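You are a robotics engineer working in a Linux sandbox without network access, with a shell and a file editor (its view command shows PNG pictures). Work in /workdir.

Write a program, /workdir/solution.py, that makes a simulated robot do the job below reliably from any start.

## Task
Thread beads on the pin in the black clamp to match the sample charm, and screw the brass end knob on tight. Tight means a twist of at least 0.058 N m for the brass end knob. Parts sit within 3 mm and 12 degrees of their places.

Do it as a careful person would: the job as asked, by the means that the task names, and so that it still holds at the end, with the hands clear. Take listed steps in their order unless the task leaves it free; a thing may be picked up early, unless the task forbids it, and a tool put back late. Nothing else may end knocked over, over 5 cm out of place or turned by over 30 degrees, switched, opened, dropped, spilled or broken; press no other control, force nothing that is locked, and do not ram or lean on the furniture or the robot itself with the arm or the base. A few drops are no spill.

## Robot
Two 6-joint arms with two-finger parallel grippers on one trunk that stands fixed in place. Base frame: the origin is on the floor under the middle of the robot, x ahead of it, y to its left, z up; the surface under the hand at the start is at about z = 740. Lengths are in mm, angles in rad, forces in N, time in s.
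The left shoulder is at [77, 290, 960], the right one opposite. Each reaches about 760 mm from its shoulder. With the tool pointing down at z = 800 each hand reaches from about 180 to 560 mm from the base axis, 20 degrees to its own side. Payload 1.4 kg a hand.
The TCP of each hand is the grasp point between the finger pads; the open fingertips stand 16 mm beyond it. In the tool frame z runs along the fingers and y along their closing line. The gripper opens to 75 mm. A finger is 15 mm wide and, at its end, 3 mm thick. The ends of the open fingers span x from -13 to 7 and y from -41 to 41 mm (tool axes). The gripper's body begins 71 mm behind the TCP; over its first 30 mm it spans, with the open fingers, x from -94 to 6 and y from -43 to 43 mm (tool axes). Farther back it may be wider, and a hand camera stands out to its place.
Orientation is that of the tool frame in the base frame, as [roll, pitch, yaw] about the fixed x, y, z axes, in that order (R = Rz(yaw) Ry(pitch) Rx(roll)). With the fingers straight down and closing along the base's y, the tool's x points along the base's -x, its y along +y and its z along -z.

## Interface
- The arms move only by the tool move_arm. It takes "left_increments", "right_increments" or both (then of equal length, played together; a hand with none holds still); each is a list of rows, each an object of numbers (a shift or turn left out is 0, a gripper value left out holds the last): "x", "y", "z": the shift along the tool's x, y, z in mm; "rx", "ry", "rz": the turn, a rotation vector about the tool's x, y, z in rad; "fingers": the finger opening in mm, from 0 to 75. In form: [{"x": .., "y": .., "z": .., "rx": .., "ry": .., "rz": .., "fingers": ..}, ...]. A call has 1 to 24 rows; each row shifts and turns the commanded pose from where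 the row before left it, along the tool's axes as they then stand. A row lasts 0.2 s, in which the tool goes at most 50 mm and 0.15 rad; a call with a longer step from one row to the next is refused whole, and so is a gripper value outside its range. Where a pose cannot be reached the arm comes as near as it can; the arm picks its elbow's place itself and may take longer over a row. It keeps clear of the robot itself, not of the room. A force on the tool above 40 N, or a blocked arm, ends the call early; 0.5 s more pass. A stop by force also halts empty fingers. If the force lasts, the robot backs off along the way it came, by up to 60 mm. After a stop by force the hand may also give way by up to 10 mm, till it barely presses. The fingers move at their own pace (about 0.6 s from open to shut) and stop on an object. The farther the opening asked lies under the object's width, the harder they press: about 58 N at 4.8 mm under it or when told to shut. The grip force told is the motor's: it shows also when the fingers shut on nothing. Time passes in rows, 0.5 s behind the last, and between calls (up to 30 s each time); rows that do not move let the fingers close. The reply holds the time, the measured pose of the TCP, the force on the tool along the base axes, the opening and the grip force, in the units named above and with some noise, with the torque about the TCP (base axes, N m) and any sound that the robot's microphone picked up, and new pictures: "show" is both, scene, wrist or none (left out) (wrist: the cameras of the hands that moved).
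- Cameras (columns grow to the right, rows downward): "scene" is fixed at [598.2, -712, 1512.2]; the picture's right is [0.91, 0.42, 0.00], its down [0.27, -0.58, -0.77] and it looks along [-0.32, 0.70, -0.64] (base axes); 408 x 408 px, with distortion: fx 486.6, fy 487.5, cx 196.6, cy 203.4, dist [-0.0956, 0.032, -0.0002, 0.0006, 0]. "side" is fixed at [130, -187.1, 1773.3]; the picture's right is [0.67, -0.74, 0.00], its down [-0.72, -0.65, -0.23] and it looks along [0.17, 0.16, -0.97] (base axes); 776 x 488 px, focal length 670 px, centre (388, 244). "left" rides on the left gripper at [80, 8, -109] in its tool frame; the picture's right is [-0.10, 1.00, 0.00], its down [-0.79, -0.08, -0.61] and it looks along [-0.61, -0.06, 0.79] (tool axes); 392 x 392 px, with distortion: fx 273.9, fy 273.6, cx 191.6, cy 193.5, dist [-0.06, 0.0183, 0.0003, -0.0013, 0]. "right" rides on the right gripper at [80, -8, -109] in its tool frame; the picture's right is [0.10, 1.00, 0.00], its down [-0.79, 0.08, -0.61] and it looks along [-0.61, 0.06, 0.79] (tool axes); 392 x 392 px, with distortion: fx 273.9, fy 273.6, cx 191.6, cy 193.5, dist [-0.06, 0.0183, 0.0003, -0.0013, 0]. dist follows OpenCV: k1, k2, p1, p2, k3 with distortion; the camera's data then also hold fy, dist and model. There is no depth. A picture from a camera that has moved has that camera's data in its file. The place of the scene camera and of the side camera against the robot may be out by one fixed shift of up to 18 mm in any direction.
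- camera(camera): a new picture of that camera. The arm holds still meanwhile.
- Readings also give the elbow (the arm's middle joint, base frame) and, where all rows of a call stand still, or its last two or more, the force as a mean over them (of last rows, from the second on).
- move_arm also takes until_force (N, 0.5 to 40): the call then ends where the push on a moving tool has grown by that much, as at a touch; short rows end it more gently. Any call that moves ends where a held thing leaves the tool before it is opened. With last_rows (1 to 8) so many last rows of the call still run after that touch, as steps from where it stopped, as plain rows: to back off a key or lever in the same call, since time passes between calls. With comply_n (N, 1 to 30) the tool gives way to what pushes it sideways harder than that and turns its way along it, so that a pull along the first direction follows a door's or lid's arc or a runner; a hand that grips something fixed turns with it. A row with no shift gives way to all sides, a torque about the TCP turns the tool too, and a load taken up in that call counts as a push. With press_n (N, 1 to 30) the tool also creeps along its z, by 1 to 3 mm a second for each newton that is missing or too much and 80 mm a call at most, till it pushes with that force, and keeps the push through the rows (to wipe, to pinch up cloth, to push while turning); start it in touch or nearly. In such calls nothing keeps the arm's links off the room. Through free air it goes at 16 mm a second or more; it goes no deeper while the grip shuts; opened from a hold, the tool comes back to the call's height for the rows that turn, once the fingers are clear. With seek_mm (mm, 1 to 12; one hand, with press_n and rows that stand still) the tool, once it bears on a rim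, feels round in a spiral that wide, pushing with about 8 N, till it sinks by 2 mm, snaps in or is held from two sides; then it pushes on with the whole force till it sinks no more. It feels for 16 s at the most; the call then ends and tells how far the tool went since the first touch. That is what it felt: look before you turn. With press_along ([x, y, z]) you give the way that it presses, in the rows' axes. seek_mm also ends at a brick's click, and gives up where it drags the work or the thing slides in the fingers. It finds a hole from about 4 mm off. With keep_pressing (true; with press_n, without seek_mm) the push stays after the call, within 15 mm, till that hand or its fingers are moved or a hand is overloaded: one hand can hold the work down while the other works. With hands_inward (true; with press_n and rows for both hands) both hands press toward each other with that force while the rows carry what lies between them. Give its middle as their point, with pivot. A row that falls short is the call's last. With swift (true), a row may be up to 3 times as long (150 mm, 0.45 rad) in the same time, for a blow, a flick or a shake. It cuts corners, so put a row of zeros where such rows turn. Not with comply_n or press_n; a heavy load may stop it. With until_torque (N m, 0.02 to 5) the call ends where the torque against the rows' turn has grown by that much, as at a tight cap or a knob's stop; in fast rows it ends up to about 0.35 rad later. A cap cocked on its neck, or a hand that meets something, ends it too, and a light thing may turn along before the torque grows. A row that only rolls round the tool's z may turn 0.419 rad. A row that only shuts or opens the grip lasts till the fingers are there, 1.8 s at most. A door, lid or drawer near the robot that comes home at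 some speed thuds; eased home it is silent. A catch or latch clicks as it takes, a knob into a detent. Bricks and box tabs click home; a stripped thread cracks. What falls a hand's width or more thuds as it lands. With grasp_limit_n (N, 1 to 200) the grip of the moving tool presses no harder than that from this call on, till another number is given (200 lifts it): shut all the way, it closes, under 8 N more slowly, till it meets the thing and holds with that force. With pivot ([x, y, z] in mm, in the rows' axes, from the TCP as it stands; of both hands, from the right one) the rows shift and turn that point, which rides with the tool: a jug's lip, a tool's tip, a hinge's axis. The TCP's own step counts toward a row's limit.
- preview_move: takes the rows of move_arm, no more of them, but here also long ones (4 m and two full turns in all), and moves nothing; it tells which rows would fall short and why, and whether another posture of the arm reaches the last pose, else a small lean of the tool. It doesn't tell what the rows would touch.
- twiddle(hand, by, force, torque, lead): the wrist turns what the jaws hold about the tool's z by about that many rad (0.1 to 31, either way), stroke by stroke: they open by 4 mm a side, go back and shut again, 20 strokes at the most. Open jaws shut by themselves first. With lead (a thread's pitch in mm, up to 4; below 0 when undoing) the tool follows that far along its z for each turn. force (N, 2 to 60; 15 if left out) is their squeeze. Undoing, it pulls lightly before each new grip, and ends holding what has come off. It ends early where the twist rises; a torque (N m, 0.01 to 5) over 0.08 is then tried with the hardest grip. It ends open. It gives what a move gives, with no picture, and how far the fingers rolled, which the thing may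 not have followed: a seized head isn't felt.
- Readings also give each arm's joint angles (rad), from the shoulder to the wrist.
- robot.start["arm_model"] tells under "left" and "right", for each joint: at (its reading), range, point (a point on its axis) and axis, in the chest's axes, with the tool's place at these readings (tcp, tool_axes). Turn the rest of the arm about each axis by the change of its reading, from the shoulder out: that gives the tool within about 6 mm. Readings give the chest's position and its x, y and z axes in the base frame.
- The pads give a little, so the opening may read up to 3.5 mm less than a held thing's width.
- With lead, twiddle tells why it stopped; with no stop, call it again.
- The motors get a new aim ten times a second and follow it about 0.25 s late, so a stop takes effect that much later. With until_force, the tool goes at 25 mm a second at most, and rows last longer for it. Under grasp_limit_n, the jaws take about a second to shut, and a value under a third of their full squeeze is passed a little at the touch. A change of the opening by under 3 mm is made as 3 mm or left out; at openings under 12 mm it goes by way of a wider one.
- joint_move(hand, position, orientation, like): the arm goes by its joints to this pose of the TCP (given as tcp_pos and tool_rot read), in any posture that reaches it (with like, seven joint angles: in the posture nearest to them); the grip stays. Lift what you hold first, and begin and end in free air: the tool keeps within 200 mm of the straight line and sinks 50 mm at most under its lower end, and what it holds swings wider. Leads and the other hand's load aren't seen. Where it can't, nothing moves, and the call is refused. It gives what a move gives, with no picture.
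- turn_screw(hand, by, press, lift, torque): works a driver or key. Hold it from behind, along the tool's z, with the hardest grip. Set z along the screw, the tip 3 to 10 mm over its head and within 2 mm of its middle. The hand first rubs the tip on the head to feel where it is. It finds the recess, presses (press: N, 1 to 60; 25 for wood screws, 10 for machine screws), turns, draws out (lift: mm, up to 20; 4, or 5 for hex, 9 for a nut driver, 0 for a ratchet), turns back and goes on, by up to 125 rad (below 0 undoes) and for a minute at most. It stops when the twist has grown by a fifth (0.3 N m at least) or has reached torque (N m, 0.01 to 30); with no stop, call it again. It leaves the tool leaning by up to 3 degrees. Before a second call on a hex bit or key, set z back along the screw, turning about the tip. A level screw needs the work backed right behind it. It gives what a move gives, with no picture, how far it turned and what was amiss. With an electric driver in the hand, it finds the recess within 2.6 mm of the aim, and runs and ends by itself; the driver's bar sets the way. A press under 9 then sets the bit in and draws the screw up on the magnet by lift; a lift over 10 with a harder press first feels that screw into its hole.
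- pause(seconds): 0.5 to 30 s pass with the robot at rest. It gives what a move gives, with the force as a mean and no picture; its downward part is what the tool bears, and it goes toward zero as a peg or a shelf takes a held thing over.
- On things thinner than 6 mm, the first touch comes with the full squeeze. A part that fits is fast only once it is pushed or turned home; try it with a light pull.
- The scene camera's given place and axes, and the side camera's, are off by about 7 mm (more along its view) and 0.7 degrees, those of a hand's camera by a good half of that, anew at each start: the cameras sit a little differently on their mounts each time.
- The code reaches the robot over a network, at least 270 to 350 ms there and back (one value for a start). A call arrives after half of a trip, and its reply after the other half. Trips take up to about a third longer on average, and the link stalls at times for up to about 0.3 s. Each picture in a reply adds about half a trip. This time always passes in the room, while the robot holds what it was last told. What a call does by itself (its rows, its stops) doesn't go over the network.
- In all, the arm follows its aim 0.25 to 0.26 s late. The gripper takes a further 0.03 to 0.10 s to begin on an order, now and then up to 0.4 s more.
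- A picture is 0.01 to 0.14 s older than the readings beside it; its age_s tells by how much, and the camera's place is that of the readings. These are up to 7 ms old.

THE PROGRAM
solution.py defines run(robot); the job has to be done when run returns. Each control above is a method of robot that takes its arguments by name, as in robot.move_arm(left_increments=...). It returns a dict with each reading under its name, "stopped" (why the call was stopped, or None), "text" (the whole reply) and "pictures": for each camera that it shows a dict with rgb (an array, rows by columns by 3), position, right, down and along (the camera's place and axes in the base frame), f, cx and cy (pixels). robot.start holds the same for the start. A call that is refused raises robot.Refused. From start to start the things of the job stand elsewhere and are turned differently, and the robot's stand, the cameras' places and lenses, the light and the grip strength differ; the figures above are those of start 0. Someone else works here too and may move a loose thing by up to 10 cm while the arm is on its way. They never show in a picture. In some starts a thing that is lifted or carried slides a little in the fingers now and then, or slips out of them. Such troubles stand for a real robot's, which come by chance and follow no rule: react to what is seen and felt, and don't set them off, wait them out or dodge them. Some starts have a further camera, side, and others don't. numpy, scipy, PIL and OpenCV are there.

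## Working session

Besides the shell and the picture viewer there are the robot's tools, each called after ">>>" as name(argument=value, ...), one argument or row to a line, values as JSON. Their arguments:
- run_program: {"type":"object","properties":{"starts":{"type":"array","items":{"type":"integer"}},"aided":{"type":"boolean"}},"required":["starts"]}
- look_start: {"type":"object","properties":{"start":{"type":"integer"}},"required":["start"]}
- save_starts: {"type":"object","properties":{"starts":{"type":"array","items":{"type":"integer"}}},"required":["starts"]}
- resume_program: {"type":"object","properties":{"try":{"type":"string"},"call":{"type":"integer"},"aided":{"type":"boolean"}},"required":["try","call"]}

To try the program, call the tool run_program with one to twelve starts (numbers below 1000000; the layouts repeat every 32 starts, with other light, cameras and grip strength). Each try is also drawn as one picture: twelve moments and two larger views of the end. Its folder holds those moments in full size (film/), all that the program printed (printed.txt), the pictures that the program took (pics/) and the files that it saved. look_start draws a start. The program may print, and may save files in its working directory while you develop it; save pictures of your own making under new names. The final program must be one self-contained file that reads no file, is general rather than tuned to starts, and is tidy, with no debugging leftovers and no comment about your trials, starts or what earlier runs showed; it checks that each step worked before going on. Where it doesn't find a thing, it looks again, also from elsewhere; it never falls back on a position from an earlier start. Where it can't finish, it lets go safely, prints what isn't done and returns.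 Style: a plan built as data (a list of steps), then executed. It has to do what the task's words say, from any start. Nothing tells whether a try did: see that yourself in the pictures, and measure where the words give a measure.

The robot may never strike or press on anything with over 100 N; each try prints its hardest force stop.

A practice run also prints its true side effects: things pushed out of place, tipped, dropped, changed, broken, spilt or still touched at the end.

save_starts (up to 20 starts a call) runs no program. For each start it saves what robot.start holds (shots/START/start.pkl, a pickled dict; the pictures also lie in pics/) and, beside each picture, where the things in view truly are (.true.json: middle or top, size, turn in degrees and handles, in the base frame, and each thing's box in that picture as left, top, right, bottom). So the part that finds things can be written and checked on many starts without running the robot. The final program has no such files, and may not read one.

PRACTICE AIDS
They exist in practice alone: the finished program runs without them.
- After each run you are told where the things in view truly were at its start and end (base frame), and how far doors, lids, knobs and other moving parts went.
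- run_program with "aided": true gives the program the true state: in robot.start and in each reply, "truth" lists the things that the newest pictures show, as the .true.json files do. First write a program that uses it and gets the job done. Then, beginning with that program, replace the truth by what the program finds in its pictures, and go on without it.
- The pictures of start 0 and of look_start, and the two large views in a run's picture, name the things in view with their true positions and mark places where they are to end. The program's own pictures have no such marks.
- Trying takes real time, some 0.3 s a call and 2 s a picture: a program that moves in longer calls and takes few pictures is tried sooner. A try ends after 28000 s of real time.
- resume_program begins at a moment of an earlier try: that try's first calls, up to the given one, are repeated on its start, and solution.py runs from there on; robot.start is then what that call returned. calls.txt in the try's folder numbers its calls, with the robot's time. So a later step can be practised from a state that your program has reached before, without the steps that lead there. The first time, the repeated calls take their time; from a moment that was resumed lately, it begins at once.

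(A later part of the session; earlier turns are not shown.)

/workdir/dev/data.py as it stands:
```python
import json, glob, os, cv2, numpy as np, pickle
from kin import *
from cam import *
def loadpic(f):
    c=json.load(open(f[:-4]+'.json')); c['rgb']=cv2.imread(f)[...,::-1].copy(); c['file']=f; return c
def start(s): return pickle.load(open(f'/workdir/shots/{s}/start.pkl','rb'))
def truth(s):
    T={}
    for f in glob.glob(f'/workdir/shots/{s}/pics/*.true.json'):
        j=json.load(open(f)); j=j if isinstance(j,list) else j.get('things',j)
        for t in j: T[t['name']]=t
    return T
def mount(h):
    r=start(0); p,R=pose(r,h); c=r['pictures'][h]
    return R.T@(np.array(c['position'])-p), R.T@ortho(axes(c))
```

```bash
cd /workdir; cp -r src /tmp/src_028; grep -n "^==\|TROUBLE\|identify\|berth\|SOUND\|STOPPED" runs/028_start114/say.txt | sed -n '/seat_knob/,$p' | cut -c1-230 | head -90
```

```text
245:== seat_knob  t=1200 pic=177
246:== inspect gold t=1200 pic=177
247:identify right gold knob [ 491.16 -123.39  748.24] tilt 139 fault 0.08 [1.26 1.14 0.42]
248:identify right gold knob [ 490.88 -123.08  748.42] tilt 138 fault 0.08 [0.92 1.51 0.74 1.21 1.14 0.69 1.52]
249:== pick gold knob right [48.91 44.  ] open 31 cost 3.3 t=1234 pic=184 [ 490.88 -123.08  748.42] ('brass end knob', [491.0, -125.0, 749.0], -21.0, 135)
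259:== put_down  t=1270 pic=190
260: berth [ 360. -300.] [-30. -28.] tilt 67
262:== inspect gold t=1293 pic=191
263:identify right gold knob [ 356.05 -296.    748.69] tilt 78 fault 0.10 [0.3  0.35 0.1 ]
264:identify right gold knob [ 355.69 -295.98  748.94] tilt 86 fault 0.10 [0.53 0.22 0.27 0.51 0.79 0.08 1.12]
265:== pick gold knob right [322.5  44. ] open 31 cost 1.4 t=1320 pic=198 [ 355.69 -295.98  748.94] ('brass end knob', [356.0, -297.0, 748.0], -126.0, 93)
279:== put_down  t=1378 pic=206
280: berth [ 360. -300.] [-30. -28.] tilt 14
282:== inspect gold t=1399 pic=207
283:identify right gold knob [ 345.98 -295.8   749.2 ] tilt 130 fault 0.15 [0.14 0.46 0.45]
284:identify right gold knob [ 345.56 -295.92  749.72] tilt 134 fault 0.14 [0.37 0.15 0.73 0.58 0.76 0.08 1.15]
285:== pick gold knob right [314.57  44.  ] open 31 cost 1.4 t=1425 pic=214 [ 345.56 -295.92  749.72] ('brass end knob', [346.0, -297.0, 749.0], -102.0, 135)
297:== put_down  t=1467 pic=221
298: berth [ 360. -300.] [-30. -28.] tilt 61
300:== inspect gold t=1488 pic=222
301:identify right gold knob [ 345.12 -290.53  748.89] tilt 177 fault 0.14 [0.3  0.44 0.64]
302:identify right gold knob [ 344.63 -290.63  749.73] tilt 179 fault 0.14 [0.16 0.29 0.88 0.31 0.79 0.15 1.27]
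303:== pick gold knob right [40. 44.] open 31 cost 1.7 t=1514 pic=229 [ 344.63 -290.63  749.73] ('brass end knob', [345.0, -292.0, 748.0], -75.0, 180)
313:== put_down  t=1557 pic=235
314: berth [ 360. -300.] [-30. -28.] tilt 107
316:== inspect gold t=1580 pic=236
317:identify right gold knob [ 360.09 -302.94  748.75] tilt 82 fault 0.10 [0.08 0.17 0.1 ]
318:identify right gold knob [ 359.51 -302.81  749.15] tilt 84 fault 0.11 [0.43 0.19 0.63 0.51 0.79 0.3  1.2 ]
319:== pick gold knob right [333.5  44. ] open 31 cost 1.4 t=1606 pic=243 [ 359.51 -302.81  749.15] ('brass end knob', [359.0, -304.0, 748.0], -120.0, 93)
331:== put_down  t=1678 pic=250
332: berth [ 360. -300.] [-30. -28.] tilt 12
334:TROUBLE screw the end knob on tight the gold part cannot be stood up within reach
335:== recover  t=1699 pic=251
336:== seat_knob  t=1707 pic=251
338:== inspect gold t=1717 pic=253
339:identify right gold knob [ 361.26 -301.74  748.92] tilt 0 fault 0.11 [0.29 0.5  0.42]
340:identify right gold knob [ 360.58 -301.71  749.14] tilt 0 fault 0.10 [0.73 0.11 0.89 0.61 0.25 0.16 1.25]
341:== pick gold knob right [ 0. 28.] open 31 cost 0.7 t=1746 pic=260 [ 360.58 -301.71  749.14] ('brass end knob', [361.0, -303.0, 748.0], -102.0, 0)
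351:== set_on_pin   t=1780 pic=266
385:== surround gold t=1907 pic=284
529:== check_charm  t=2515 pic=334
530:== clear_hands  t=2526 pic=338
```

```bash
cd /workdir; sed -n '/== thread cream/,/== thread teal/p' runs/028_start100/say.txt | cut -c1-220 | head -90; grep -h "SOUND\|STOPPED" runs/028*/say.txt | cut -c1-200
```

```text
== thread cream cube t=253 pic=52
== inspect cream t=253 pic=52
identify left cream cube [649.34 115.93 744.79] tilt 0 fault 0.44 [1.06 0.72 0.65]
== pick cream cube left [25. 44.] open 30 cost 3.9 t=268 pic=55 [649.34 115.93 744.79] ('cream cube bead', [650.0, 115.0, 748.0], 25.0, 0)
 sight [-1.47 -1.95 -0.59] fill 0.39 fault 0.21
 sight [ 0.09 -0.62 -0.05] fill 0.36 fault 0.23
 sight [-1.34 -0.8  -0.57] fill 0.22 fault 0.19
 touch 0.2 [-0.17  0.24 -1.9 ] [0.36, -0.57, 4.92]
 sight [ 6.52 -1.18  8.78] fill 0.34 fault 0.28
TROUBLE thread the cream cube bead the fingers bear on something
== recover  t=291 pic=59
== thread cream cube t=308 pic=59
 threaded? [np.float32(1.0), np.float32(1.0)] [array([0.03, 0.  , 0.  , 0.12, 0.24], dtype=float32), array([0.  , 0.  , 0.  , 0.2 , 0.16], dtype=float32)]
== inspect cream t=316 pic=61
identify left cream cube [652.67 112.5  747.64] tilt 0 fault 0.40 [ 5.26  5.44 10.6 ]
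identify left cream cube [648.95 116.57 745.54] tilt 0 fault 0.36 [0.63 0.61]
== pick cream cube left [295.  48.] open 30 cost 3.8 t=328 pic=64 [648.95 116.57 745.54] ('cream cube bead', [650.0, 115.0, 748.0], 25.0, 0)
 sight [-1.81  6.5  -2.16] fill 0.20 fault 0.25
TROUBLE thread the cream cube bead the cream part has been moved, and may have rolled over
== recover  t=335 pic=65
== thread cream cube t=350 pic=65
 threaded? [np.float32(1.0), np.float32(1.0)] [array([0.01, 0.  , 0.  , 0.11, 0.27], dtype=float32), array([0.  , 0.  , 0.  , 0.21, 0.18], dtype=float32)]
== inspect cream t=357 pic=67
identify left cream cube [649.83 115.55 743.95] tilt 0 fault 0.41 [1.04 0.54 0.63]
== pick cream cube left [300.  44.] open 30 cost 4.9 t=368 pic=70 [649.83 115.55 743.95] ('cream cube bead', [650.0, 115.0, 748.0], 25.0, 0)
 sight [ 1.11  1.13 -0.14] fill 0.37 fault 0.30
 sight [-1.62  3.6  -1.25] fill 0.27 fault 0.18
TROUBLE thread the cream cube bead the cream part is no longer where it was
== recover  t=380 pic=73
== thread cream cube t=397 pic=73
 threaded? [np.float32(1.0), np.float32(1.0)] [array([0.04, 0.  , 0.  , 0.13, 0.27], dtype=float32), array([0.01, 0.  , 0.  , 0.16, 0.23], dtype=float32)]
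== inspect cream t=405 pic=75
identify left cream cube [648.13 115.93 745.76] tilt 0 fault 0.38 [0.54 0.36 0.51]
== pick cream cube left [25. 44.] open 30 cost 6.7 t=415 pic=78 [648.13 115.93 745.76] ('cream cube bead', [650.0, 115.0, 748.0], 25.0, 0)
 sight [-1.93 -2.42 -0.79] fill 0.39 fault 0.22
 sight [-1.14 -1.23 -0.47] fill 0.42 fault 0.31
 sight [-1.77  0.12 -0.65] fill 0.35 fault 0.21
 touch -0.4 [ 0.77  0.46 -2.55] [-3.66, 0.99, 4.52]
 sight [-0.95  1.   -0.5 ] fill 0.28 fault 0.30
 sight [-0.15  0.58  0.69] fill 0.26 fault 0.38
 at False [-0.82 -0.04  1.24]
 width 15.4 25.6
 hold [ 1.95 -0.   11.25] [-2.15  0.58 -1.46] fault 0.65 0.12
== set_on_pin   t=461 pic=84
 hold [-0.2   0.58  9.79] [ 0.36 -0.07  0.25] fault 0.27 0.30
  pin left [-0.68  0.89 -2.53] clarity 1.07
  pin right [-1.9  -1.01 -3.71] clarity 1.18
 measure far 7.37 high 1.10 score 0.65 tip [512.27 -19.65 899.28] miss [-6.85  1.96 19.95]
 hold [ 0.16  0.51 10.04] [-0.44  0.7  -0.28] fault 0.33 0.27
  pin left [ 0.59 -0.54  1.8 ] clarity 1.17
  pin right [-0.85 -1.53 -3.73] clarity 1.18
 measure far -0.82 high -1.15 score 0.69 tip [512.9  -20.32 900.43] miss [ 0.98 -0.73  7.89]
 hold [-0.28  1.21  9.76] [-0.09 -0.72 -0.09] fault 0.35 0.22
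  pin left [ 0.88  0.57 -0.85] clarity 1.35
  pin right [ 0.41 -0.11  0.09] clarity 1.23
 measure far 0.96 high 1.42 score 0.67 tip [513.6  -19.13 899.01] miss [-0.48  1.04  8.75]
 hold [-0.37  0.49  9.67] [-0.08 -0.12 -0.06] fault 0.37 0.32
  pin left [ 0.22 -0.5   1.44] clarity 1.15
  pin right [0.1  0.19 0.47] clarity 1.21
 measure far 0.40 high -0.47 score 0.69 tip [513.59 -18.72 899.48] miss [-0.35 -0.36  8.41]
 DOWN 12.0 [-2.91, 1.69, 0.8]
 hold [-0.45  0.37  9.61] [0.08 0.46 0.08] fault 0.25 0.25
  pin left [ -4.01  -1.04 -15.35] clarity 1.22
 NUDGED 3.3 apart 0.2 [2.7, -0.92, 0.28]
 threaded? [np.float32(0.06), np.float32(0.29)] [array([0.  , 0.  , 0.  , 0.  , 0.51], dtype=float32), array([0.  , 0.  , 0.  , 0.  , 0.55], dtype=float32)]
== thread teal barrel t=540 pic=95
== thread cream round t=1094 pic=167
== inspect cream t=1094 pic=167
identify right cream round [ 475.1  -103.17  747.  ] tilt 0 fault 0.15 [1.04 0.5  0.68]
== pick cream round right [40. 36.] open 35 cost 0.6 t=1108 pic=170 [ 475.1  -103.17  747.  ] ('cream round bead', [476.0, -108.0, 749.0], 175.0, 0)
 sight [0.2  0.29 0.09] fill 0.63 fault 0.24
 sight [-0.45 -0.52 -0.17] fill 0.58 fault 0.23
 sight [ 0.24 -0.4  -0.03] fill 0.55 fault 0.25
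 touch 0.9 [-0.04 -0.6  -1.28] [-4.85, -2.95, 8.36]
 sight [-0.61 -1.48 -0.93] fill 0.62 fault 0.25
 sight [ 0.08 -0.06  0.18] fill 0.59 fault 0.24
 at False [-0.97 -0.43  0.82]
 width 20.5 26.3
 hold [ 2.4  -0.    9.31] [-0.69 -0.01 -0.47] fault 0.25 0.28
== set_on_pin   t=1155 pic=176
 hold [ 1.71 -0.01  8.84] [-0.23  0.28 -0.18] fault 0.12 0.12
  pin right [-2.32 -0.15 -1.63] clarity 1.14
  pin left [-1.14  0.82 -3.62] clarity 1.13
 measure far 0.08 high 0.51 score 0.66 tip [512.66 -27.22 897.9 ] miss [ 1.53  0.43 18.64]
 hold [1.48 0.27 8.65] [-0.    0.05 -0.01] fault 0.12 0.12
  pin right [ 0.8  -0.48 -0.44] clarity 1.22
  pin left [ 0.23  0.12 -0.14] clarity 1.23
 measure far 0.19 high 1.08 score 0.71 tip [513.47 -27.66 896.82] miss [ 0.35 -1.2   9.77]
 hold [1.48 0.32 8.65] [-0.01 -0.05 -0.  ] fault 0.11 0.11
  pin right [-0.25  0.22  0.27] clarity 1.35
```

```bash
cd /workdir/dev; cat t93.py; cat off.py; ls ../runs/028_start100/pics | head -5; python t93.py 028_start100 'cream cube bead' 53 54 55 56 57 58 59 62 63 64 65 71 72 73
```

```text
from off import *
import sys
run,name=sys.argv[1:3]; A,W,V,L=load(run); ims=[]
for i in map(int,sys.argv[3:]):
    v=V[i]; t=v.meta['truth'].get(name)
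    print(i,v.tag,v.arm.name,t and (t['centre'],t['yaw'],t['tilt']))
    ims.append(crop(v,t['centre'],r=48,k=3) if t else cv2.resize(v.rgb.astype(np.uint8),(288,288)))
mont(ims,5)
"""offline helpers"""
import core as C, numpy as np, glob, cv2, pickle, time
from data import loadpic, truth, start
np.set_printoptions(precision=2,suppress=True,linewidth=200)
class Fake:
    def __init__(s,n): s.start=start(n%32)
def arms(n):
    r=Fake(n); return [C.Arm(r,h) for h in C.SIDES]
def views(run,A,sel=slice(1,None)):
    V=[]
    for a in A:
        for f in sorted(glob.glob(f'{run}/pics/*_{a.name}.png'))[sel]:
            v=C.View(a,loadpic(f)); moved=v.joints-a.joints; a.play=np.clip(a.play-moved,-C.PLAY,C.PLAY); a.joints=v.joints.copy(); v.joints=v.joints+a.play; a_play=a.play; a.play=np.zeros(6); V.append(v)
    return V
COL=dict(red=(255,0,0),teal=(0,255,200),blue=(0,0,255),gold=(255,255,0),cream=(255,0,255))
def draw(v,k=1):
    im=v.rgb.astype(np.uint8).copy()
    cs=cv2.findContours(v.hand_mask(0).astype(np.uint8),cv2.RETR_LIST,cv2.CHAIN_APPROX_NONE)[0]; cv2.drawContours(im,cs,-1,(0,255,0),1)
    for b in v.blobs: cv2.circle(im,tuple(int(x) for x in b.pixel),14,COL[b.colour],1)
    return im
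def mont(ims,n,f='/workdir/dev/m.png',k=1):
    ims=[cv2.resize(i,None,fx=k,fy=k,interpolation=cv2.INTER_CUBIC) for i in ims]
    h=max(i.shape[0] for i in ims); w=max(i.shape[1] for i in ims)
    ims=[np.pad(i,((0,h-i.shape[0]),(0,w-i.shape[1]),(0,0))) for i in ims]
    while len(ims)%n: ims.append(ims[0]*0)
    cv2.imwrite(f,np.vstack([np.hstack(ims[i:i+n]) for i in range(0,len(ims),n)])[...,::-1])
def load(run):
    """arms, world, views of a trial that used dev/trial.py"""
    run=f'/workdir/runs/{run}' if not run.startswith('/') else run
    L=pickle.load(open(run+'/log.pkl','rb')); s=int(run.split('start')[1]); A=arms(s); by={a.name:a for a in A}
    files=[f for f in sorted(glob.glob(run+'/pics/*.png'),key=lambda f:int(f.split('/')[-1].split('_')[0])) if f.endswith(('left.png','right.png')) and not f.split('/')[-1].startswith('000')]
    files=files[-len(L['views']):]
    V=[]
    for n,(p,ax) in L.get('mounts',{}).items(): by[n].camera_place,by[n].camera_axes=p,ax
    for f,m in zip(files,L['views']):
        a=by[m['arm']]; v=C.View(a,loadpic(f)); v.joints=m['joints']; v.opening=m['opening']; v.tag=m['tag']; v.meta=m; v.file=f; V.append(v)
        a.errors=m['errors']; a.table_tint=m['tint']
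    for a in A:
        own=[v for v in V if v.arm is a][:10]
        if a.table_tint is None and own: a.table_tint=C.table_tint(own)
    W=C.World(A); W.pin,W.sample,W.boards=L['pin'],L['sample'],L['boards']
    return A,W,V,L
def crop(v,p,r=30,k=4,im=None):
    u=v.project(np.array(p,float)); im=v.rgb if im is None else im
    return cv2.resize(cv2.getRectSubPix(im.astype(np.uint8),(2*r,2*r),(float(u[0]),float(u[1]))),None,fx=k,fy=k,interpolation=cv2.INTER_CUBIC)
000_left.json
000_left.png
000_right.json
000_right.png
000_scene.json
53 inspect cream left ([650.0, 115.0, 748.0], 25.0, 0)
54 inspect cream left ([650.0, 115.0, 748.0], 25.0, 0)
55 pick left ([650.0, 115.0, 748.0], 25.0, 0)
56 pick left ([650.0, 115.0, 748.0], 25.0, 0)
57 pick left ([650.0, 115.0, 748.0], 25.0, 0)
58 pick left ([650.0, 115.0, 748.0], 25.0, 0)
59 thread cream cube left ([650.0, 115.0, 748.0], 25.0, 0)
62 inspect cream left ([650.0, 115.0, 748.0], 25.0, 0)
63 inspect cream left ([650.0, 115.0, 748.0], 25.0, 0)
64 pick left ([650.0, 115.0, 748.0], 25.0, 0)
65 thread cream cube left ([650.0, 115.0, 748.0], 25.0, 0)
71 pick left ([650.0, 115.0, 748.0], 25.0, 0)
72 pick left ([650.0, 115.0, 748.0], 25.0, 0)
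73 thread cream cube left ([650.0, 115.0, 748.0], 25.0, 0)
```

View /workdir/dev/m.png

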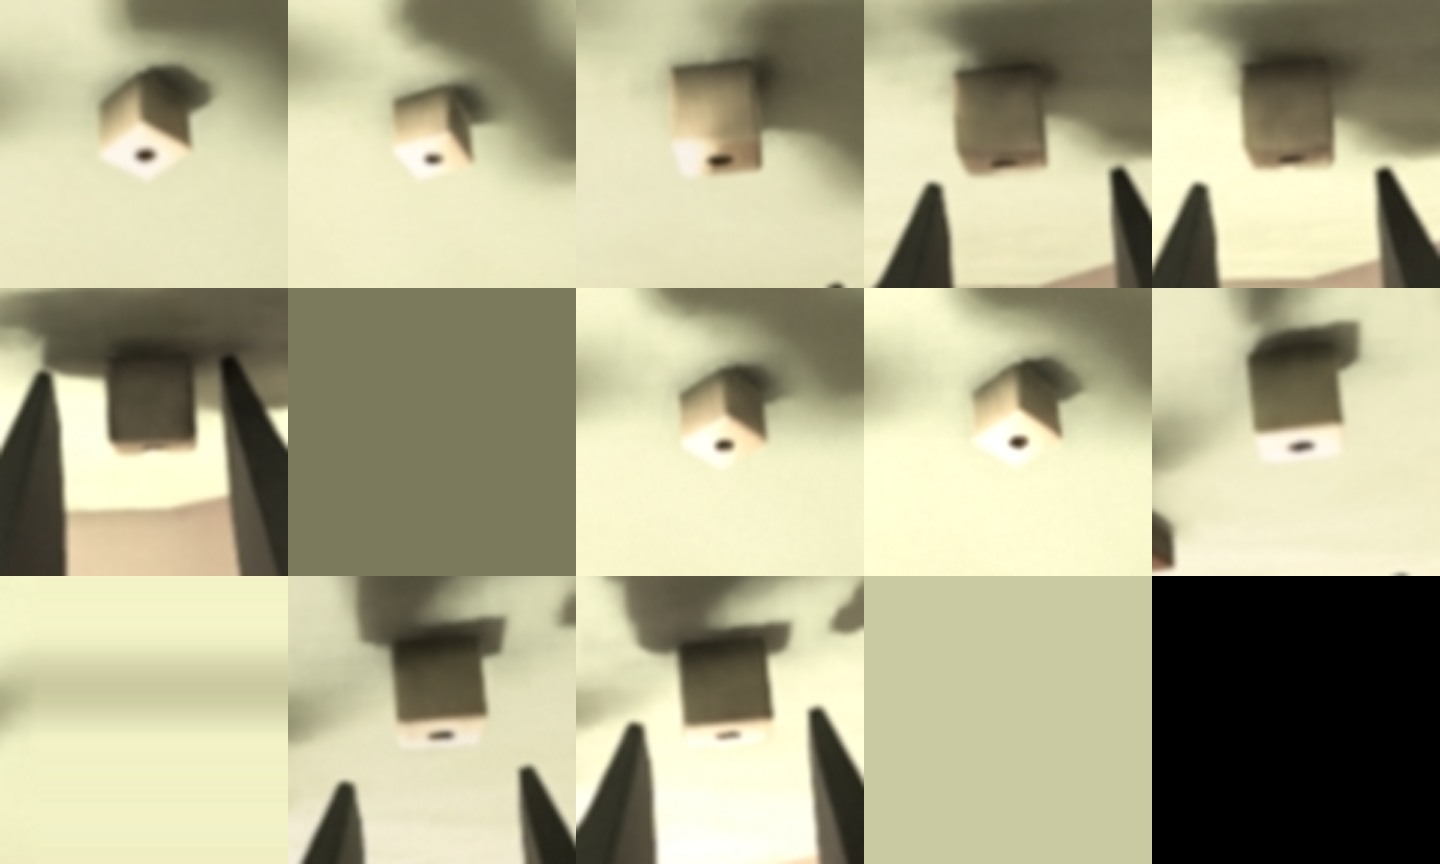

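```bash
cd /workdir; cat src/d_view.py
```

```text
# ---------------------------------------------------------------- pictures

COLOURS = ("red", "teal", "blue", "gold", "cream")


def through_lens(lens, local):
    """Pixels of points given in a camera's axes."""
    depth = np.maximum(local[..., 2], 1.0)
    x, y = np.clip(local[..., 0] / depth, -2, 2), np.clip(local[..., 1] / depth, -2, 2)
    k1, k2, p1, p2, k3 = lens.get("dist", np.zeros(5))
    r = x * x + y * y
    gain = 1 + r * (k1 + r * (k2 + r * k3))
    return np.stack([lens["cx"] + lens["f"] * (x * gain + 2 * p1 * x * y + p2 * (r + 2 * x * x)),
                     lens["cy"] + lens.get("fy", lens["f"]) * (y * gain + p1 * (r + 2 * y * y) + 2 * p2 * x * y)], -1)


def sample(image, pixels, outside=None):
    """An image's values at pixels, between grid points too."""
    if image.ndim == 3:
        return np.stack([sample(image[..., k], pixels, outside) for k in range(image.shape[2])], -1)
    edge = {"mode": "nearest"} if outside is None else {"cval": outside}
    return map_coordinates(image, [pixels[..., 1], pixels[..., 0]], order=1, output=np.float32, **edge)


def fill_hull(image, pixels, value):
    hull = cv2.convexHull(np.round(pixels * 8).astype(np.int32))
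    cv2.fillConvexPoly(image, hull, value, shift=3)


def disc(radius):
    return cv2.getStructuringElement(cv2.MORPH_ELLIPSE, (2 * radius + 1, 2 * radius + 1))


def grown(mask, radius):
    return cv2.dilate(mask.astype(np.uint8), disc(radius)) > 0


def narrow(mask, width):
    """The bits of a mask that do not belong to a patch as wide as this."""
    return mask & ~grown(cv2.morphologyEx(mask.astype(np.uint8), cv2.MORPH_OPEN, np.ones((width, width), np.uint8)), 6)


@dataclass(eq=False)
class Blob:
    """A patch of one colour that may be a part."""
    view: "View"
    colour: str
    pixel: np.ndarray
    hull: np.ndarray
    on_board: bool
    yellowness: float

    @property
    def height(self):
        return (BOARD if self.on_board else TABLE) + 9

    @cached_property
    def bearing(self):
        return self.view.bearings(self.pixel[None])[0]

    def place(self):
        return self.view.on_level(self.pixel[None], self.height)[0]

    def size(self):
        """The diameter, in mm, of a disc that looks as large."""
        far = np.linalg.norm(self.place() - self.view.camera()[0])
        return 2 * np.sqrt(cv2.contourArea(self.hull) / np.pi * self.bearing[2] ** 3) * far / self.view.lens["f"]


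class View:
    """A hand camera's picture. Colours are log ratios to the table's, which shade does not change."""

    def __init__(self, arm, picture):
        self.arm, self.lens, self.opening = arm, picture, arm.opening
        self.rgb = np.asarray(picture["rgb"], np.float32)
        self.joints = arm.joints + arm.play

    def camera(self):
        return self.arm.camera(self.joints)

    def project(self, points):
        place, axes = self.camera()
        return through_lens(self.lens, (points - place) @ axes)

    def bearings(self, pixels):
        """Unit directions of pixels, in the camera's axes."""
        lens = self.lens
        matrix = np.array([[lens["f"], 0, lens["cx"]], [0, lens.get("fy", lens["f"]), lens["cy"]], [0, 0, 1]])
        flat = cv2.undistortPoints(np.asarray(pixels, float).reshape(-1, 1, 2), matrix,
                                   np.array(lens.get("dist", np.zeros(5)), float))[:, 0]
        return unit(np.column_stack([flat, np.ones(len(flat))]))

    def rays(self, pixels):
        return self.bearings(pixels) @ self.camera()[1].T

    def on_level(self, pixels, height):
        """Where pixels' rays meet a level plane."""
        place, rays = self.camera()[0], self.rays(pixels)
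        return place + rays * ((height - place[2]) / np.minimum(rays[:, 2], -0.02))[:, None]

    def hand_mask(self, margin, other=None):
        """Pixels that the camera's own hand covers, or nearly; or the other arm's, as it stands now."""
        mask = np.zeros(self.rgb.shape[:2], np.uint8)
        place, axes = other.pose() if other else self.arm.pose(self.joints)
        for piece in hand_pieces(round((other or self).opening))[:5]:
            between = piece[:, None] + np.linspace(0, 1, 4)[:, None, None, None] * (piece - piece[:, None])
            fill_hull(mask, self.project(place + between.reshape(-1, 3) @ axes.T), 1)
        return grown(mask, margin)

    @cached_property
    def free(self):
        return ~self.hand_mask(4)

    @cached_property
    def open(self):
        return ~self.hand_mask(1)

    @cached_property
    def slopes(self):
        """Slopes along columns and rows of the brightness and of two colour differences, over the brightness."""
        smooth = cv2.GaussianBlur(self.rgb, (0, 0), 0.7)
        planes = smooth @ np.array([[0.33, 1.5, 0], [0.34, -1.5, -1.5], [0.33, 0, 1.5]], np.float32)
        bright = cv2.GaussianBlur(planes[..., 0], (0, 0), 5)[..., None] + 25
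        return np.dstack(np.gradient(planes, axis=(1, 0))) / bright

    @cached_property
    def light(self):
        return cv2.GaussianBlur(self.rgb, (0, 0), 0.7).max(2)

    @cached_property
    def raw_tint(self):
        logs = np.log(cv2.GaussianBlur(self.rgb, (0, 0), 0.9) + 4)
        return logs[..., ::2] - logs[..., 1:2]

    @cached_property
    def tint(self):
        """How much redder, and how much bluer, than the table each pixel is."""
        red, blue = np.moveaxis(self.raw_tint - self.arm.table_tint, -1, 0)
        lost_green = np.where(self.rgb[..., 1] > 246, blue.clip(0), 0)      # green is the first to burn out
        return red - lost_green, blue - lost_green

    @cached_property
    def tones(self):
        """How much each pixel looks like each bead colour; cream and the table in deep shade differ only by degrees."""
        red, blue = self.tint
        cream = np.interp(red, (0.02, 0.14, 0.23, 0.3), (0, 1, 1, 0)) * (np.abs(blue) < 0.2)
        return {**self.masks, "cream": np.maximum(cream, self.white_specks)}

    @cached_property
    def white_specks(self):
        return narrow(self.rgb[..., :2].min(2) > 249, 45)

    @cached_property
    def masks(self):
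        """Which pixels have which colour."""
        red, blue = self.tint
        table = (red > -0.12) & (red < 0.05) & (np.abs(blue) < 0.16) & (self.light > 35) & self.free
        bright = np.median(self.light[table]) if table.any() else 150.0
        lit = self.light > 0.14 * bright
        masks = {"red": (red > 0.58) & (blue > -0.3),
                 "teal": (red < -0.2) & (blue < 0.3),
                 "blue": (blue > 0.3) & (red < 0.1) & (blue > 0.3 + red),
                 "gold": (blue < -0.2) & (blue < -0.08 - 1.25 * red),
                 "cream": (red > 0.055) & (red < 0.22) & (blue > -0.14) & (blue < 0.13) & (self.light > 0.3 * bright),
                 "board": (red > 0.22) & (red < 0.58) & (blue < 0.05) & (blue > -0.08 - 1.25 * red)}
        masks = {name: mask & lit for name, mask in masks.items()}
        masks["cream"] |= self.white_specks
        masks["gold"] |= narrow(masks["board"], 17) & grown(masks["gold"], 2)
        return {**masks, "table": table, "black": (self.light < 0.42 * bright) & (red > -0.02) & (red < 0.2) & (blue > 0)}

    @cached_property
    def blobs(self):
        """The bead-sized patches of colour that lie whole on the table or a board."""
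        found = []
        for colour in COLOURS:
            mask = self.masks[colour].astype(np.uint8)
            if colour in ("gold", "cream"):
                mask = cv2.morphologyEx(cv2.morphologyEx(mask, cv2.MORPH_CLOSE, disc(2)), cv2.MORPH_OPEN, disc(2))
            for contour in cv2.findContours(mask, cv2.RETR_EXTERNAL, cv2.CHAIN_APPROX_SIMPLE)[0]:
                blob = self.blob(colour, cv2.convexHull(contour)) if 20 < cv2.contourArea(contour) < 4000 else None
                if blob and 9 < blob.size() < 30 and in_work_area(blob.place()):
                    found.append(blob)
        return found

    def blob(self, colour, hull):
        moments = cv2.moments(hull)
        inside = cv2.fillConvexPoly(np.zeros(self.light.shape, np.uint8), hull, 1)
        near = grown(inside, 3)
        ring = grown(inside, 6) & ~near & self.free
        length, width = sorted(cv2.minAreaRect(hull)[1], reverse=True)
        cut = near[[0, -1]].any() or near[:, [0, -1]].any() or not self.open[inside > 0].all()
        if cut or length > 2.1 * width + 2 or ring.sum() < 10:
            return None
        table, board = self.masks["table"][ring].mean(), self.masks["board"][ring].mean()
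        if table + board < 0.62:
            return None
        yellowness = self.arm.table_tint[1] - np.percentile(self.raw_tint[inside > 0, 1], 25)
        return Blob(self, colour, np.array([moments["m10"], moments["m01"]]) / moments["m00"], hull,
                    board > 0.55 * table, yellowness)


def in_work_area(points):
    return ((points[..., :2] > WORK_AREA[0]) & (points[..., :2] < WORK_AREA[1])).all(-1)


def table_tint(views):
    """The table's colour to this camera: the commonest in the middle of the work area."""
    grid = box(np.arange(280, 600, 8), np.arange(-220, 220, 8), [TABLE])
    tints = []
    for view in views:
        pixels = view.project(grid)
        seen = sample(view.free & (view.light > 50) & (view.light < 250), pixels, 0) > 0.9
        tints.append(sample(view.raw_tint, pixels[seen]))
    tints = np.vstack(tints)
    alike = np.abs(tints[:, 0] - np.percentile(tints[:, 0], 15)) < 0.045
    return np.median(tints[alike], axis=0)


# ---------------------------------------------------------------- learning the arms' errors

TIP_MARKS = np.array([[5.6, -39.0, 12.6], [5.6, 39.0, 12.6]])   # the open fingertips' ends, as seen
ERROR_SPREAD = np.r_[deg([0.5, 0.6, 0.6, 2.5, 1.5, 2.0]), [12, 8, 8], deg([0.6] * 3), [4, 4, 4]]


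def fingertips(views):
    """Pixels of the two open fingertips, from pictures in which only the fingers stand still."""
    arm = views[0].arm
    brightest = np.sort([view.rgb[..., 1] for view in views], axis=0)[-2]
    tips = []
    for column, row in through_lens(views[0].lens, (TIP_MARKS - arm.camera_place) @ arm.camera_axes).astype(int):
        patch = brightest[row - 24:row + 30, column - 30:column + 30]
        dark, light = np.percentile(patch, 3), np.percentile(patch, 65)
        cover = np.clip((light - patch) / (light - dark) * 1.6 - 0.3, 0, 1)
        _, labels = cv2.connectedComponents((cover > 0.5).astype(np.uint8))
        cover *= cv2.dilate((labels == np.bincount(labels[-1], cover[-1] > 0.5).argmax()).astype(np.uint8), disc(2))
        above = np.cumsum(cover.sum(1))
        cover *= np.clip((60 - above) / np.maximum(cover.sum(1), 1e-3) + 1, 0, 1)[:, None]
        rows, columns = np.indices(cover.shape)
        tips.append([column - 30 + np.average(columns, weights=cover), row - 24 + np.average(rows, weights=cover)])
    return np.array(tips)


def calibrate(arms, views, wanted, widths=(40, 30, 20, 14, 10, 7, 5)):
    """Choose the arms' errors so that all pictures agree on where the parts and the fingertips are."""
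    own = {arm: [view for view in views if view.arm is arm] for arm in arms}
    blobs = {arm: [blob for view in own[arm] for blob in view.blobs if wanted(blob)] for arm in arms}
    tips = {arm: fingertips([view for view in own[arm] if view.opening == WIDE]) for arm in arms}
    every = [blob for arm in arms for blob in blobs[arm]]
    pairs = np.array([(i, j) for (i, a), (j, b) in itertools.combinations(enumerate(every), 2)
                      if a.colour == b.colour and a.view is not b.view]).reshape(-1, 2)
    if len(pairs) < 20:
        raise Trouble("too few beads are in sight")
    joints = {arm: np.array([blob.view.joints for blob in blobs[arm]]).reshape(-1, 6) for arm in arms}
    bearings = {arm: np.array([blob.bearing for blob in blobs[arm]]).reshape(-1, 3) for arm in arms}
    heights = np.array([blob.height for blob in every])
    middle = {arm: inverse(arm.side, np.array([380, 150 * arm.side, 850]), aim(0, 0)) for arm in arms}

    def places(errors):
        starts, rays = [], []
        for arm, part in zip(arms, errors.reshape(len(arms), -1)):
            arm.errors = part
            place, axes = arm.camera(joints[arm])
            starts.append(place)
            rays.append(np.einsum("nij,nj->ni", axes, bearings[arm]))
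        starts, rays = np.vstack(starts), np.vstack(rays)
        far = (heights - starts[:, 2]) / rays[:, 2]
        return (starts + far[:, None] * rays)[:, :2], far / -rays[:, 2] / 450

    def misfit(errors, chosen, weights):
        spots = places(errors)[0]
        terms = [((spots[chosen[:, 0]] - spots[chosen[:, 1]]) * weights[:, None]).ravel()]
        for arm in arms:
            place, axes = arm.mount()
            terms += [arm.errors / ERROR_SPREAD,
                      (arm.pose(middle[arm])[0] - forward(arm.side, middle[arm])[0]) / 5,
                      (through_lens(own[arm][0].lens, (TIP_MARKS - place) @ axes) - tips[arm]).ravel() / 0.4]
        return np.concatenate(terms)

    errors = np.concatenate([arm.errors for arm in arms])
    for width in widths:
        spots, blur = places(errors)
        apart = np.linalg.norm(spots[pairs[:, 0]] - spots[pairs[:, 1]], axis=1)
        scatter = np.hypot(blur[pairs[:, 0]], blur[pairs[:, 1]])
        kept = apart < 3 * width
        weights = 1 / (1 + (apart / width) ** 2) / np.hypot(scatter, width / 4) / 2
        errors = least_squares(misfit, errors, args=(pairs[kept], weights[kept]), max_nfev=2,
                               x_scale=np.tile(ERROR_SPREAD, len(arms))).x
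    places(errors)
```

```bash
cd /workdir; cat src/f_fit.py
```

```text
# ---------------------------------------------------------------- measuring a part from close by

def along(axis, spin=0.0):
    """Axes whose third is the given unit vector: upright ones, spun and then tipped over the shortest way."""
    hinge = np.cross(UP, axis) + [1e-9, 0, 0]
    return Rotation.from_rotvec(unit(hinge) * np.arccos(np.clip(axis[2], -1, 1))).as_matrix() @ turn(2, spin)


def outline(view, shape, middle, axes, count=48):
    """Pixels evenly spread round a shape's outline, and the outward normals there."""
    ring = cv2.convexHull(view.project(middle + shape.corners @ axes.T).astype(np.float32))[:, 0]
    ring = np.vstack([ring, ring[:1]])
    run = np.r_[0, np.cumsum(np.linalg.norm(np.diff(ring, axis=0), axis=1))]
    at = np.linspace(0, run[-1], count, endpoint=False) + [[-1], [0], [1]]
    before, pixels, after = np.stack([np.interp(at % run[-1], run, values) for values in ring.T], -1)
    return pixels, unit(after - before)[:, ::-1] * (1, -1)


def edge_strength(view, pixels, normals):
    """How fast the colour changes across the normals, as a share of the brightness per pixel."""
    slope = sample(view.slopes, pixels).reshape(pixels.shape[:-1] + (2, 3))
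    return np.linalg.norm((slope * normals[..., None]).sum(-2), axis=-1)


def edge_score(view, pixels, normals):
    """From 0 to 1: how clearly a sharp edge, rather than mere shading, runs through each pixel."""
    inner, strength, outer = (edge_strength(view, pixels + step * normals, normals) for step in (-2.5, 0, 2.5))
    strength = np.maximum(strength - 0.4 * (inner + outer), 0)
    return strength / (strength + 0.03)


def snap(view, pixels, normals, span, colour=None):
    """The whole-pixel shift that lays an outline best on the picture's edges, with the colour inside it."""
    shifts = box(*[np.arange(-span, span + 1)] * 2, [0])[:, :2]
    moved = pixels + shifts[:, None]
    score, seen = edge_score(view, moved, normals), sample(view.open, moved, 0)
    if colour:
        inside, outside = (sample(view.tones[colour], moved + step * normals) for step in (-3, 3))
        score = score + 0.3 * (inside - outside)
    return shifts[((seen * score).sum(1) / (seen.sum(1) + 2)).argmax()]


def edges(view, pixels, normals, span):
    """How far along each normal the nearest clear edge lies, and how much each may be trusted."""
    steps = np.arange(-span - 1, span + 1.01, 0.25)
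    line = pixels[:, None] + steps[:, None] * normals[:, None]
    strength = edge_strength(view, line, normals[:, None])
    rows, peak = np.arange(len(pixels)), (strength * np.exp(-0.5 * (steps / span) ** 2))[:, 4:-4].argmax(1) + 4
    near = peak[:, None] + np.arange(-4, 5)
    bump = np.maximum(strength[rows[:, None], near] - 0.6 * strength[rows, peak, None], 0) + 1e-9
    trust = strength[rows, peak] / (strength[rows, peak] + 0.04) * (sample(view.open, line, 0).min(1) > 0.5)
    return (bump * steps[near]).sum(1) / bump.sum(1), trust


def fit_outline(view, pixels, normals):
    """Shift and swell an outline onto the edges; returns the shift, the swell and each point's misfit and trust."""
    design, change = np.column_stack([normals, np.ones(len(normals))]), np.zeros(3)
    for span in (2.0, 1.25):
        offsets, trust = edges(view, pixels + change[:2] + change[2] * normals, normals, span)
        offsets = offsets + design @ change
        for _ in range(4):
            weighed = design.T * trust / (1 + ((offsets - design @ change) / (0.3 * span)) ** 2)
            change = np.linalg.solve(weighed @ design + np.diag([0.01, 0.01, 2.0]), weighed @ offsets)
    return change[:2], change[2], offsets - design @ change, trust


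def colour_spot(view, colour, point, span):
    """The pixel near point's where a bead-sized patch of the colour lies, and how fully it fills it."""
    pixel = view.project(point)
    scale = view.lens["f"] / np.linalg.norm(point - view.camera()[0])
    mask = (view.tones[colour] * view.open).astype(np.float32)
    inner, outer = (disc(int(round(radius * scale))).astype(np.float32) for radius in (10, 14))
    core = cv2.filter2D(mask, -1, inner) / inner.sum()
    score = core - 0.8 * (cv2.filter2D(mask, -1, outer) - core * inner.sum()) / (outer.sum() - inner.sum())
    rows, columns = np.indices(mask.shape)
    apart = np.hypot(columns - pixel[0], rows - pixel[1]) / (span * scale)
    score = np.where(apart < 1, cv2.GaussianBlur(score, (0, 0), 2) - 0.05 * apart ** 2, -1)
    row, column = np.unravel_index(score.argmax(), score.shape)
    return np.array([column, row], float), score.max()


def moved_to(view, point, pixel):
    """The point as far from the camera that shows at pixel."""
    place = view.camera()[0]
    return place + view.rays(pixel[None])[0] * np.linalg.norm(point - place)


def place_in(view, shape, middle, axes, span, colour=None, hidden=None):
    """Lay a shape on a picture near middle; returns where it then lies and how ill it fits."""
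    pixels, normals = outline(view, shape, middle, axes)
    if hidden is not None:
        shown = sample(hidden, pixels) < 0.5
        if shown.sum() < 10:
            return middle, 1.0
        pixels, normals = pixels[shown], normals[shown]
    shift = snap(view, pixels, normals, span, colour)
    fine, swell, misfit, trust = fit_outline(view, pixels + shift, normals)
    seen = sample(view.open, pixels + shift, 0)
    fault = (trust * np.minimum((misfit + 0.4 * swell) ** 2, 1) + (seen - trust).clip(0) * 0.3).sum() / (seen.sum() + 1e-3)
    return moved_to(view, middle, view.project(middle) + shift + fine), fault if seen.mean() > 0.3 else 1.0


def colour_fault(view, colour, shape, middle, axes):
    """How far the colour fails to stop at a shape's outline."""
    pixels, normals = outline(view, shape, middle, axes)
    inside, outside = (sample(view.masks[colour], pixels + step * normals).mean() for step in (-2.5, 3))
    return 1 - inside + outside


def hole_evidence(view, shape, middle, axes):
    """For hole axes (n by 3): how much dark area, in square mm, a picture shows where the hole would be."""
    ring, normals = outline(view, shape, middle, axes.T if shape is CUBE else np.eye(3))
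    inside = np.zeros(view.light.shape, np.uint8)
    fill_hull(inside, ring - 0.7 * normals, 1)
    light = view.light * inside
    dark = inside * view.open * (1 - light / (cv2.morphologyEx(light, cv2.MORPH_CLOSE, disc(6)) + 1))
    across = unit(np.cross(axes, [0.6, 0.8, 1e-3]))
    angles = np.arange(16)[:, None] * np.pi * (3 - np.sqrt(5))
    spokes = (np.cos(angles) * across[:, None] + np.sin(angles) * np.cross(axes, across)[:, None])
    spokes *= HOLE * np.sqrt((np.arange(16)[:, None] + 0.5) / 16)
    total = 0.0
    for end in (-1,) if shape is KNOB else (-1, 1):
        mouths = middle + end * (shape.below - 0.3) * axes
        pixels = view.project(mouths[:, None] + spokes)
        facing = (unit(view.camera()[0] - mouths) * end * axes).sum(1).clip(0)
        total = total + np.pi * HOLE ** 2 * facing * ((sample(dark, pixels) - 0.2) * sample(view.open, pixels, 0)).mean(1)
    return total


def outline_evidence(view, shape, middle, axes):
    """For hole axes (n by 3) of a nearly round shape: how well its outline in a picture suits each."""
    radius = shape.reach(np.linspace(-1, 1, 21)).mean()
    pixels, normals = outline(view, Shape("ball", 0, 0, 0, ball(radius, -radius, radius)), middle, np.eye(3))
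    offsets, trust = edges(view, pixels, normals, 1.5)
    steps = (view.rays(pixels + normals) - view.rays(pixels)) * np.linalg.norm(middle - view.camera()[0])
    misfit = radius + offsets * np.linalg.norm(steps, axis=1) - shape.reach(axes @ unit(steps).T)
    design, weights = np.column_stack([normals, np.ones(len(normals))]), np.tile(trust, (len(axes), 1))
    for _ in range(3):
        normal = np.einsum("dk,ki,kj->dij", weights, design, design) + np.diag([0.01, 0.01, 3])
        left = misfit - np.linalg.solve(normal, ((weights * misfit) @ design)[..., None])[..., 0] @ design.T
        weights = trust / (1 + (left / 0.2) ** 2)
    return -0.15 * (trust * np.log1p((left / 0.2) ** 2)).sum(1)


def cone(axis, step, count):
    """Unit vectors on a grid round axis."""
    grid = box(*[np.arange(-count, count + 1) * step] * 2, [1])
    return unit(grid) @ along(axis).T


def directions(step):
    """Unit vectors spread evenly all round."""
    heights = np.linspace(1, -1, int(4 * np.pi / step ** 2))
    angles = np.arange(len(heights)) * np.pi * (3 - np.sqrt(5))
    radii = np.sqrt(1 - heights ** 2)
    return np.column_stack([radii * np.cos(angles), radii * np.sin(angles), heights])


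def hole_axis(views, middles, shape):
    """The axis of a round bead or the knob. Upright is taken unless the pictures clearly speak against it."""
    def evidence(axes):
        return sum(hole_evidence(view, shape, middle, axes) + outline_evidence(view, shape, middle, axes)
                   for view, middle in zip(views, middles))

    options = directions(deg(6))
    options = cone(options[evidence(options).argmax()], deg(1.5), 4)
    scores = evidence(np.vstack([options, UP]))
    axis = options[scores[:-1].argmax()]
    if shape is not KNOB and axis[2] < 0:
        axis = -axis
    DEBUG.append((np.degrees(np.arccos(axis[2])), scores.max() - scores[-1]))
    return UP if axis[2] > np.cos(deg(14)) or scores.max() - scores[-1] < 1.5 else axis


DEBUG = []


def recognise(views, middles, colour, shapes):
    """The shape and axes that best fit a part seen near middles in the views; also its place in each, and the misfit."""
    def best(shape, options, starts, span):
        fits = []
        for axes in options:
            places, faults = zip(*(place_in(view, shape, middle, axes, span, colour) for view, middle in zip(views, starts)))
            stray = np.mean([colour_fault(view, colour, shape, place, axes) for view, place in zip(views, places)])
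            fits.append((np.mean(faults) + 0.3 * stray, shape, axes, places))
        return min(fits, key=lambda fit: fit[0])

    def refined(shape):
        lying = [along(turn(2, yaw)[:, 0]) for yaw in deg(np.arange(0, 180, 12))]
        options = {CUBE: turn(2, deg(np.arange(0, 90, 9))), BARREL: [np.eye(3), *lying]}.get(shape, [np.eye(3)])
        fit = best(shape, options, middles, 5)
        for step in deg([4, 2, 1]):
            _, _, axes, places = fit
            if shape is CUBE:
                fit = best(shape, turn(2, np.array([-step, 0, step])) @ axes, places, 0)
            elif shape is BARREL and axes[2, 2] < 0.9:
                fit = best(shape, map(along, cone(axes[:, 2], step, 1)), places, 0)
        return fit

    fault, shape, axes, places = min(map(refined, shapes), key=lambda fit: fit[0])
    if shape is CUBE:
        evidence = sum(hole_evidence(view, shape, place, axes.T) for view, place in zip(views, places))
        axes = np.roll(axes, 2 - (evidence + (0, 0, 1)).argmax(), axis=1)
    elif shape is not BARREL:
        fault, shape, axes, places = best(shape, [along(hole_axis(views, places, shape))], places, 0)
    return shape, axes, places, fault


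def meet(views, points, near, spread):
    """Where the lines of sight to points meet, given that it is within about spread of near; and how far each misses it."""
    total = np.diag(1 / np.broadcast_to(spread, 3) ** 2.0)
    pull, flats = total @ near, []
    for view, point in zip(views, points):
        ray = unit(point - view.camera()[0])
        flats.append(np.eye(3) - np.outer(ray, ray))
        total, pull = total + flats[-1] / 0.25 ** 2, pull + flats[-1] @ point / 0.25 ** 2
    found = np.linalg.solve(total, pull)
    return found, np.array([np.linalg.norm(flat @ (point - found)) for flat, point in zip(flats, points)])


def brass_ridge(view, grid, scale):
    """For rows of pixels a quarter apart across the pin: how brassy each is, and how much more so than both its sides."""
    logs = np.log(sample(cv2.GaussianBlur(view.rgb, (0, 0), 0.6), grid) + 10)
    brass = cv2.blur(logs @ np.float32([0.35, 0.35, -1.2]), (int(6 * scale) | 1, 1))
    gap = int(12 * scale)
    return brass, np.minimum(brass - np.roll(brass, gap, 1), brass - np.roll(brass, -gap, 1)) * sample(view.open, grid, 0)


def bare_pin(view, middle):
    """How clearly a picture shows the bare pin round about middle."""
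    scale = view.lens["f"] / np.linalg.norm(middle - view.camera()[0])
    line = view.project(middle + np.arange(-4, 3)[:, None] * UP)
    side = unit(line[-1] - line[0])[::-1] * (1, -1)
    ridge = brass_ridge(view, line[:, None] + np.arange(-10 * scale, 10 * scale, 0.25)[:, None] * side, scale)[1]
    return np.clip(ridge / 0.3, -1, 1)[:, int(12 * scale):-int(12 * scale)].mean(0).max()


def pin_tip_in(view, tip, foot, span):
    """Where the pin's tip lies in a picture, as a point near tip, and how clearly it shows; the pin is bare down to foot."""
    scale = view.lens["f"] / np.linalg.norm(tip - view.camera()[0])
    start, way = view.project(tip), unit(view.project(foot) - view.project(tip))
    side = np.array([way[1], -way[0]])
    bare = min(np.linalg.norm(view.project(foot) - start), 30 * scale)
    reach = int(span * scale)
    downs, acrosses = np.arange(-reach - 12, reach + bare + 1), np.arange(-reach - 8, reach + 8.1, 0.25)
    grid = start + downs[:, None, None] * way + acrosses[:, None] * side
    brass, ridge = brass_ridge(view, grid, scale)
    level = np.clip(ridge / 0.25, -0.3, 1)
    sums = np.cumsum(level + 0.2 * np.clip(ridge, 0, 1), axis=0)
    length, rows = int(max(bare - 2, 4)), np.arange(11, 2 * reach + 13)
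    near = min(length, 10)
    score = ((sums[rows + length] - sums[rows]) / length + (sums[rows + near] - sums[rows]) / near) / 2 - (sums[rows] - sums[rows - 8]) / 8
    score -= 0.2 * (downs[rows, None] ** 2 + acrosses ** 2) / reach ** 2
    row, column = np.unravel_index(score[:, 32:-32].argmax(), score[:, 32:-32].shape)
    clarity, row, column = score[row, column + 32], rows[row], column + 32
    columns = column + np.arange(-int(12 * scale), int(12 * scale) + 1)
    strip = brass[row + 2:row + 1 + length, columns]
    strip = strip - np.linspace(strip[:, 0], strip[:, -1], len(columns)).T
    weights = np.maximum(strip - 0.35 * strip.max(1, keepdims=True), 0) + 1e-6
    middles, runs = weights @ acrosses[columns] / weights.sum(1), np.arange(len(weights)) + 1.5
    trust = np.clip(ridge[row + 2:row + 1 + length, column] / 0.3, 0.01, 1)
    design, line = np.column_stack([np.ones(len(runs)), runs]), np.array([np.median(middles), 0])
    for _ in range(3):
        weighed = design.T * trust / (1 + ((middles - design @ line) / 0.3) ** 2)
        line = np.linalg.solve(weighed @ design + np.diag([0, 60]), weighed @ middles)
    profile = ridge[row - 4:row + 6, column]
    share = np.clip(profile / max(np.median(profile[-4:]), 0.05), 0, 1)
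    end = downs[row + 3] + 0.5 - share[:-2].sum() + 0.8 * scale
    return moved_to(view, tip, start + end * way + line[0] * side), clarity


def seen_aside(view, part, middle, axes, way, hidden, rise):
    """How far along way, and how far up, a half hidden part lies from middle in a picture; and how well it shows."""
    pixels, normals = outline(view, part.shape, middle, axes, 64)
    shown = sample(hidden, pixels) < 0.5
    pixels, normals = pixels[shown], normals[shown]
    colour, black = view.masks[part.colour], view.masks["black"]
    slopes = view.project(middle + np.array([way, UP])) - view.project(middle)
    steps = box(np.arange(-7, 7.01, 0.1), np.arange(-1, 1.01, 0.1) * rise, [0])[:, :2]
    moved = pixels + (steps @ slopes)[:, None]
    strength = edge_strength(view, moved, normals)
    score = strength / (strength + 0.05)
    if part.colour == "cream":
        score = score * (1 - sample(black, moved - 1.5 * normals))
    else:
        inside, outside = (sample(colour, moved + step * normals) for step in (-1.5, 2.5))
        score = score * (0.3 + 0.7 * inside) * (1 - 0.5 * outside) + 0.1 * (inside - outside)
    score = score.sum(1) / (len(pixels) + 4) - (steps / (45, 4.7 * rise)) ** 2 @ (1, 1)
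    step, design = steps[score.argmax()], normals @ slopes.T
    for span in (1.5, 1.0):
        moved = pixels + step @ slopes
        offsets, trust = edges(view, moved, normals, span)
        offsets = offsets + design @ step
        if part.colour == "cream":
            trust = trust * (1 - sample(black, moved - 2 * normals))
        else:
            trust = trust * sample(colour, moved - 2.5 * normals) * (1 - 0.8 * sample(black, moved + 2 * normals))
        for _ in range(4):
            weighed = design.T * trust / (1 + ((offsets - design @ step) / (0.3 * span)) ** 2)
            step = np.linalg.solve(weighed @ design + np.diag([0.01, 0.7 / rise ** 2]), weighed @ offsets)
    return step, score.max()


def rise_between(before, after, point):
    """By how much the thing at point has risen between two pictures taken from one place."""
    upward = before.project(point + UP) - before.project(point)
    scale = before.lens["f"] / np.linalg.norm(point - before.camera()[0])
    patch, field = (cv2.getRectSubPix(view.rgb, (2 * int(span * scale) + 1,) * 2, tuple(view.project(point)))
                    for view, span in ((before, 11), (after, 23)))
    misfit = cv2.matchTemplate(field, patch, cv2.TM_SQDIFF_NORMED)
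    shift = np.array(cv2.minMaxLoc(misfit)[2]) - len(misfit) // 2
    return shift @ upward / (upward @ upward)


def front_colours(view, middle):
    """How much each colour shows on the side of an upright column that faces the camera, at middle's height."""
    toward = unit((view.camera()[0] - middle) * (1, 1, 0))
    pixels = view.project(middle + 7.5 * toward + box(range(-3, 4), range(-3, 4), [0])[:, :2] @ [np.cross(UP, toward), UP])
    return np.array([sample(view.tones[colour], pixels, 0).mean() for colour in COLOURS])


def flank_fit(view, shape, middle, colour):
    """Lay the flanks of a threaded bead on a picture near middle; returns where it lies and how ill it fits."""
    hidden = np.zeros(view.light.shape, np.uint8)
    fill_hull(hidden, view.project(middle + box((-30, 30), (-4.5, 4.5), [0])[:, :2] @ [UP, unit(np.cross(UP, middle - view.camera()[0]))]), 1)
    spins = turn(2, deg(np.arange(0, 90, 9))) if shape is CUBE else [np.eye(3)]
    return min((place_in(view, shape, middle, axes, 3, colour, hidden) for axes in spins), key=lambda fit: fit[1])


def read_charm(views, knob):
    """The colours and shapes of the beads under a charm's knob, from the bottom up; the knob is near that place."""
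    spots = [colour_spot(view, "gold", knob, 20) for view in views]
    if min(fill for _, fill in spots) < 0.1:
        raise Trouble("the charm's knob is not in sight")
    places = [place_in(view, KNOB, moved_to(view, knob, pixel), np.eye(3), 4, "gold")[0] for view, (pixel, _) in zip(views, spots)]
    tops, room, beads = np.array(places) - KNOB.below * UP, knob[2] - KNOB.below - COLLAR, []
    while room > CUBE.below:
        shown = np.mean([front_colours(view, top - 9 * UP) for view, top in zip(views, tops)], axis=0)
        colour = COLOURS[shown.argmax()] if shown.max() > 0.4 else "cream"      # which may burn out to white
        fits = {shape: [flank_fit(view, shape, top - shape.above * UP, colour) for view, top in zip(views, tops)]
                for shape in BEAD_SHAPES}
        faults = {shape: np.mean([fault for _, fault in fit]) for shape, fit in fits.items()}
        shape = min(faults, key=faults.get)
        DEBUG.append((np.sort(shown)[-2:], np.sort(list(faults.values()))[:2]))
        if faults[shape] > 0.4:
            raise Trouble("a bead of the charm does not show clearly")
        beads.insert(0, (colour, shape))
        tops = (np.array([place for place, _ in fits[shape]]) - shape.below * UP + tops - (shape.above + shape.below) * UP) / 2
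        room -= shape.above + shape.below
    return beads
```

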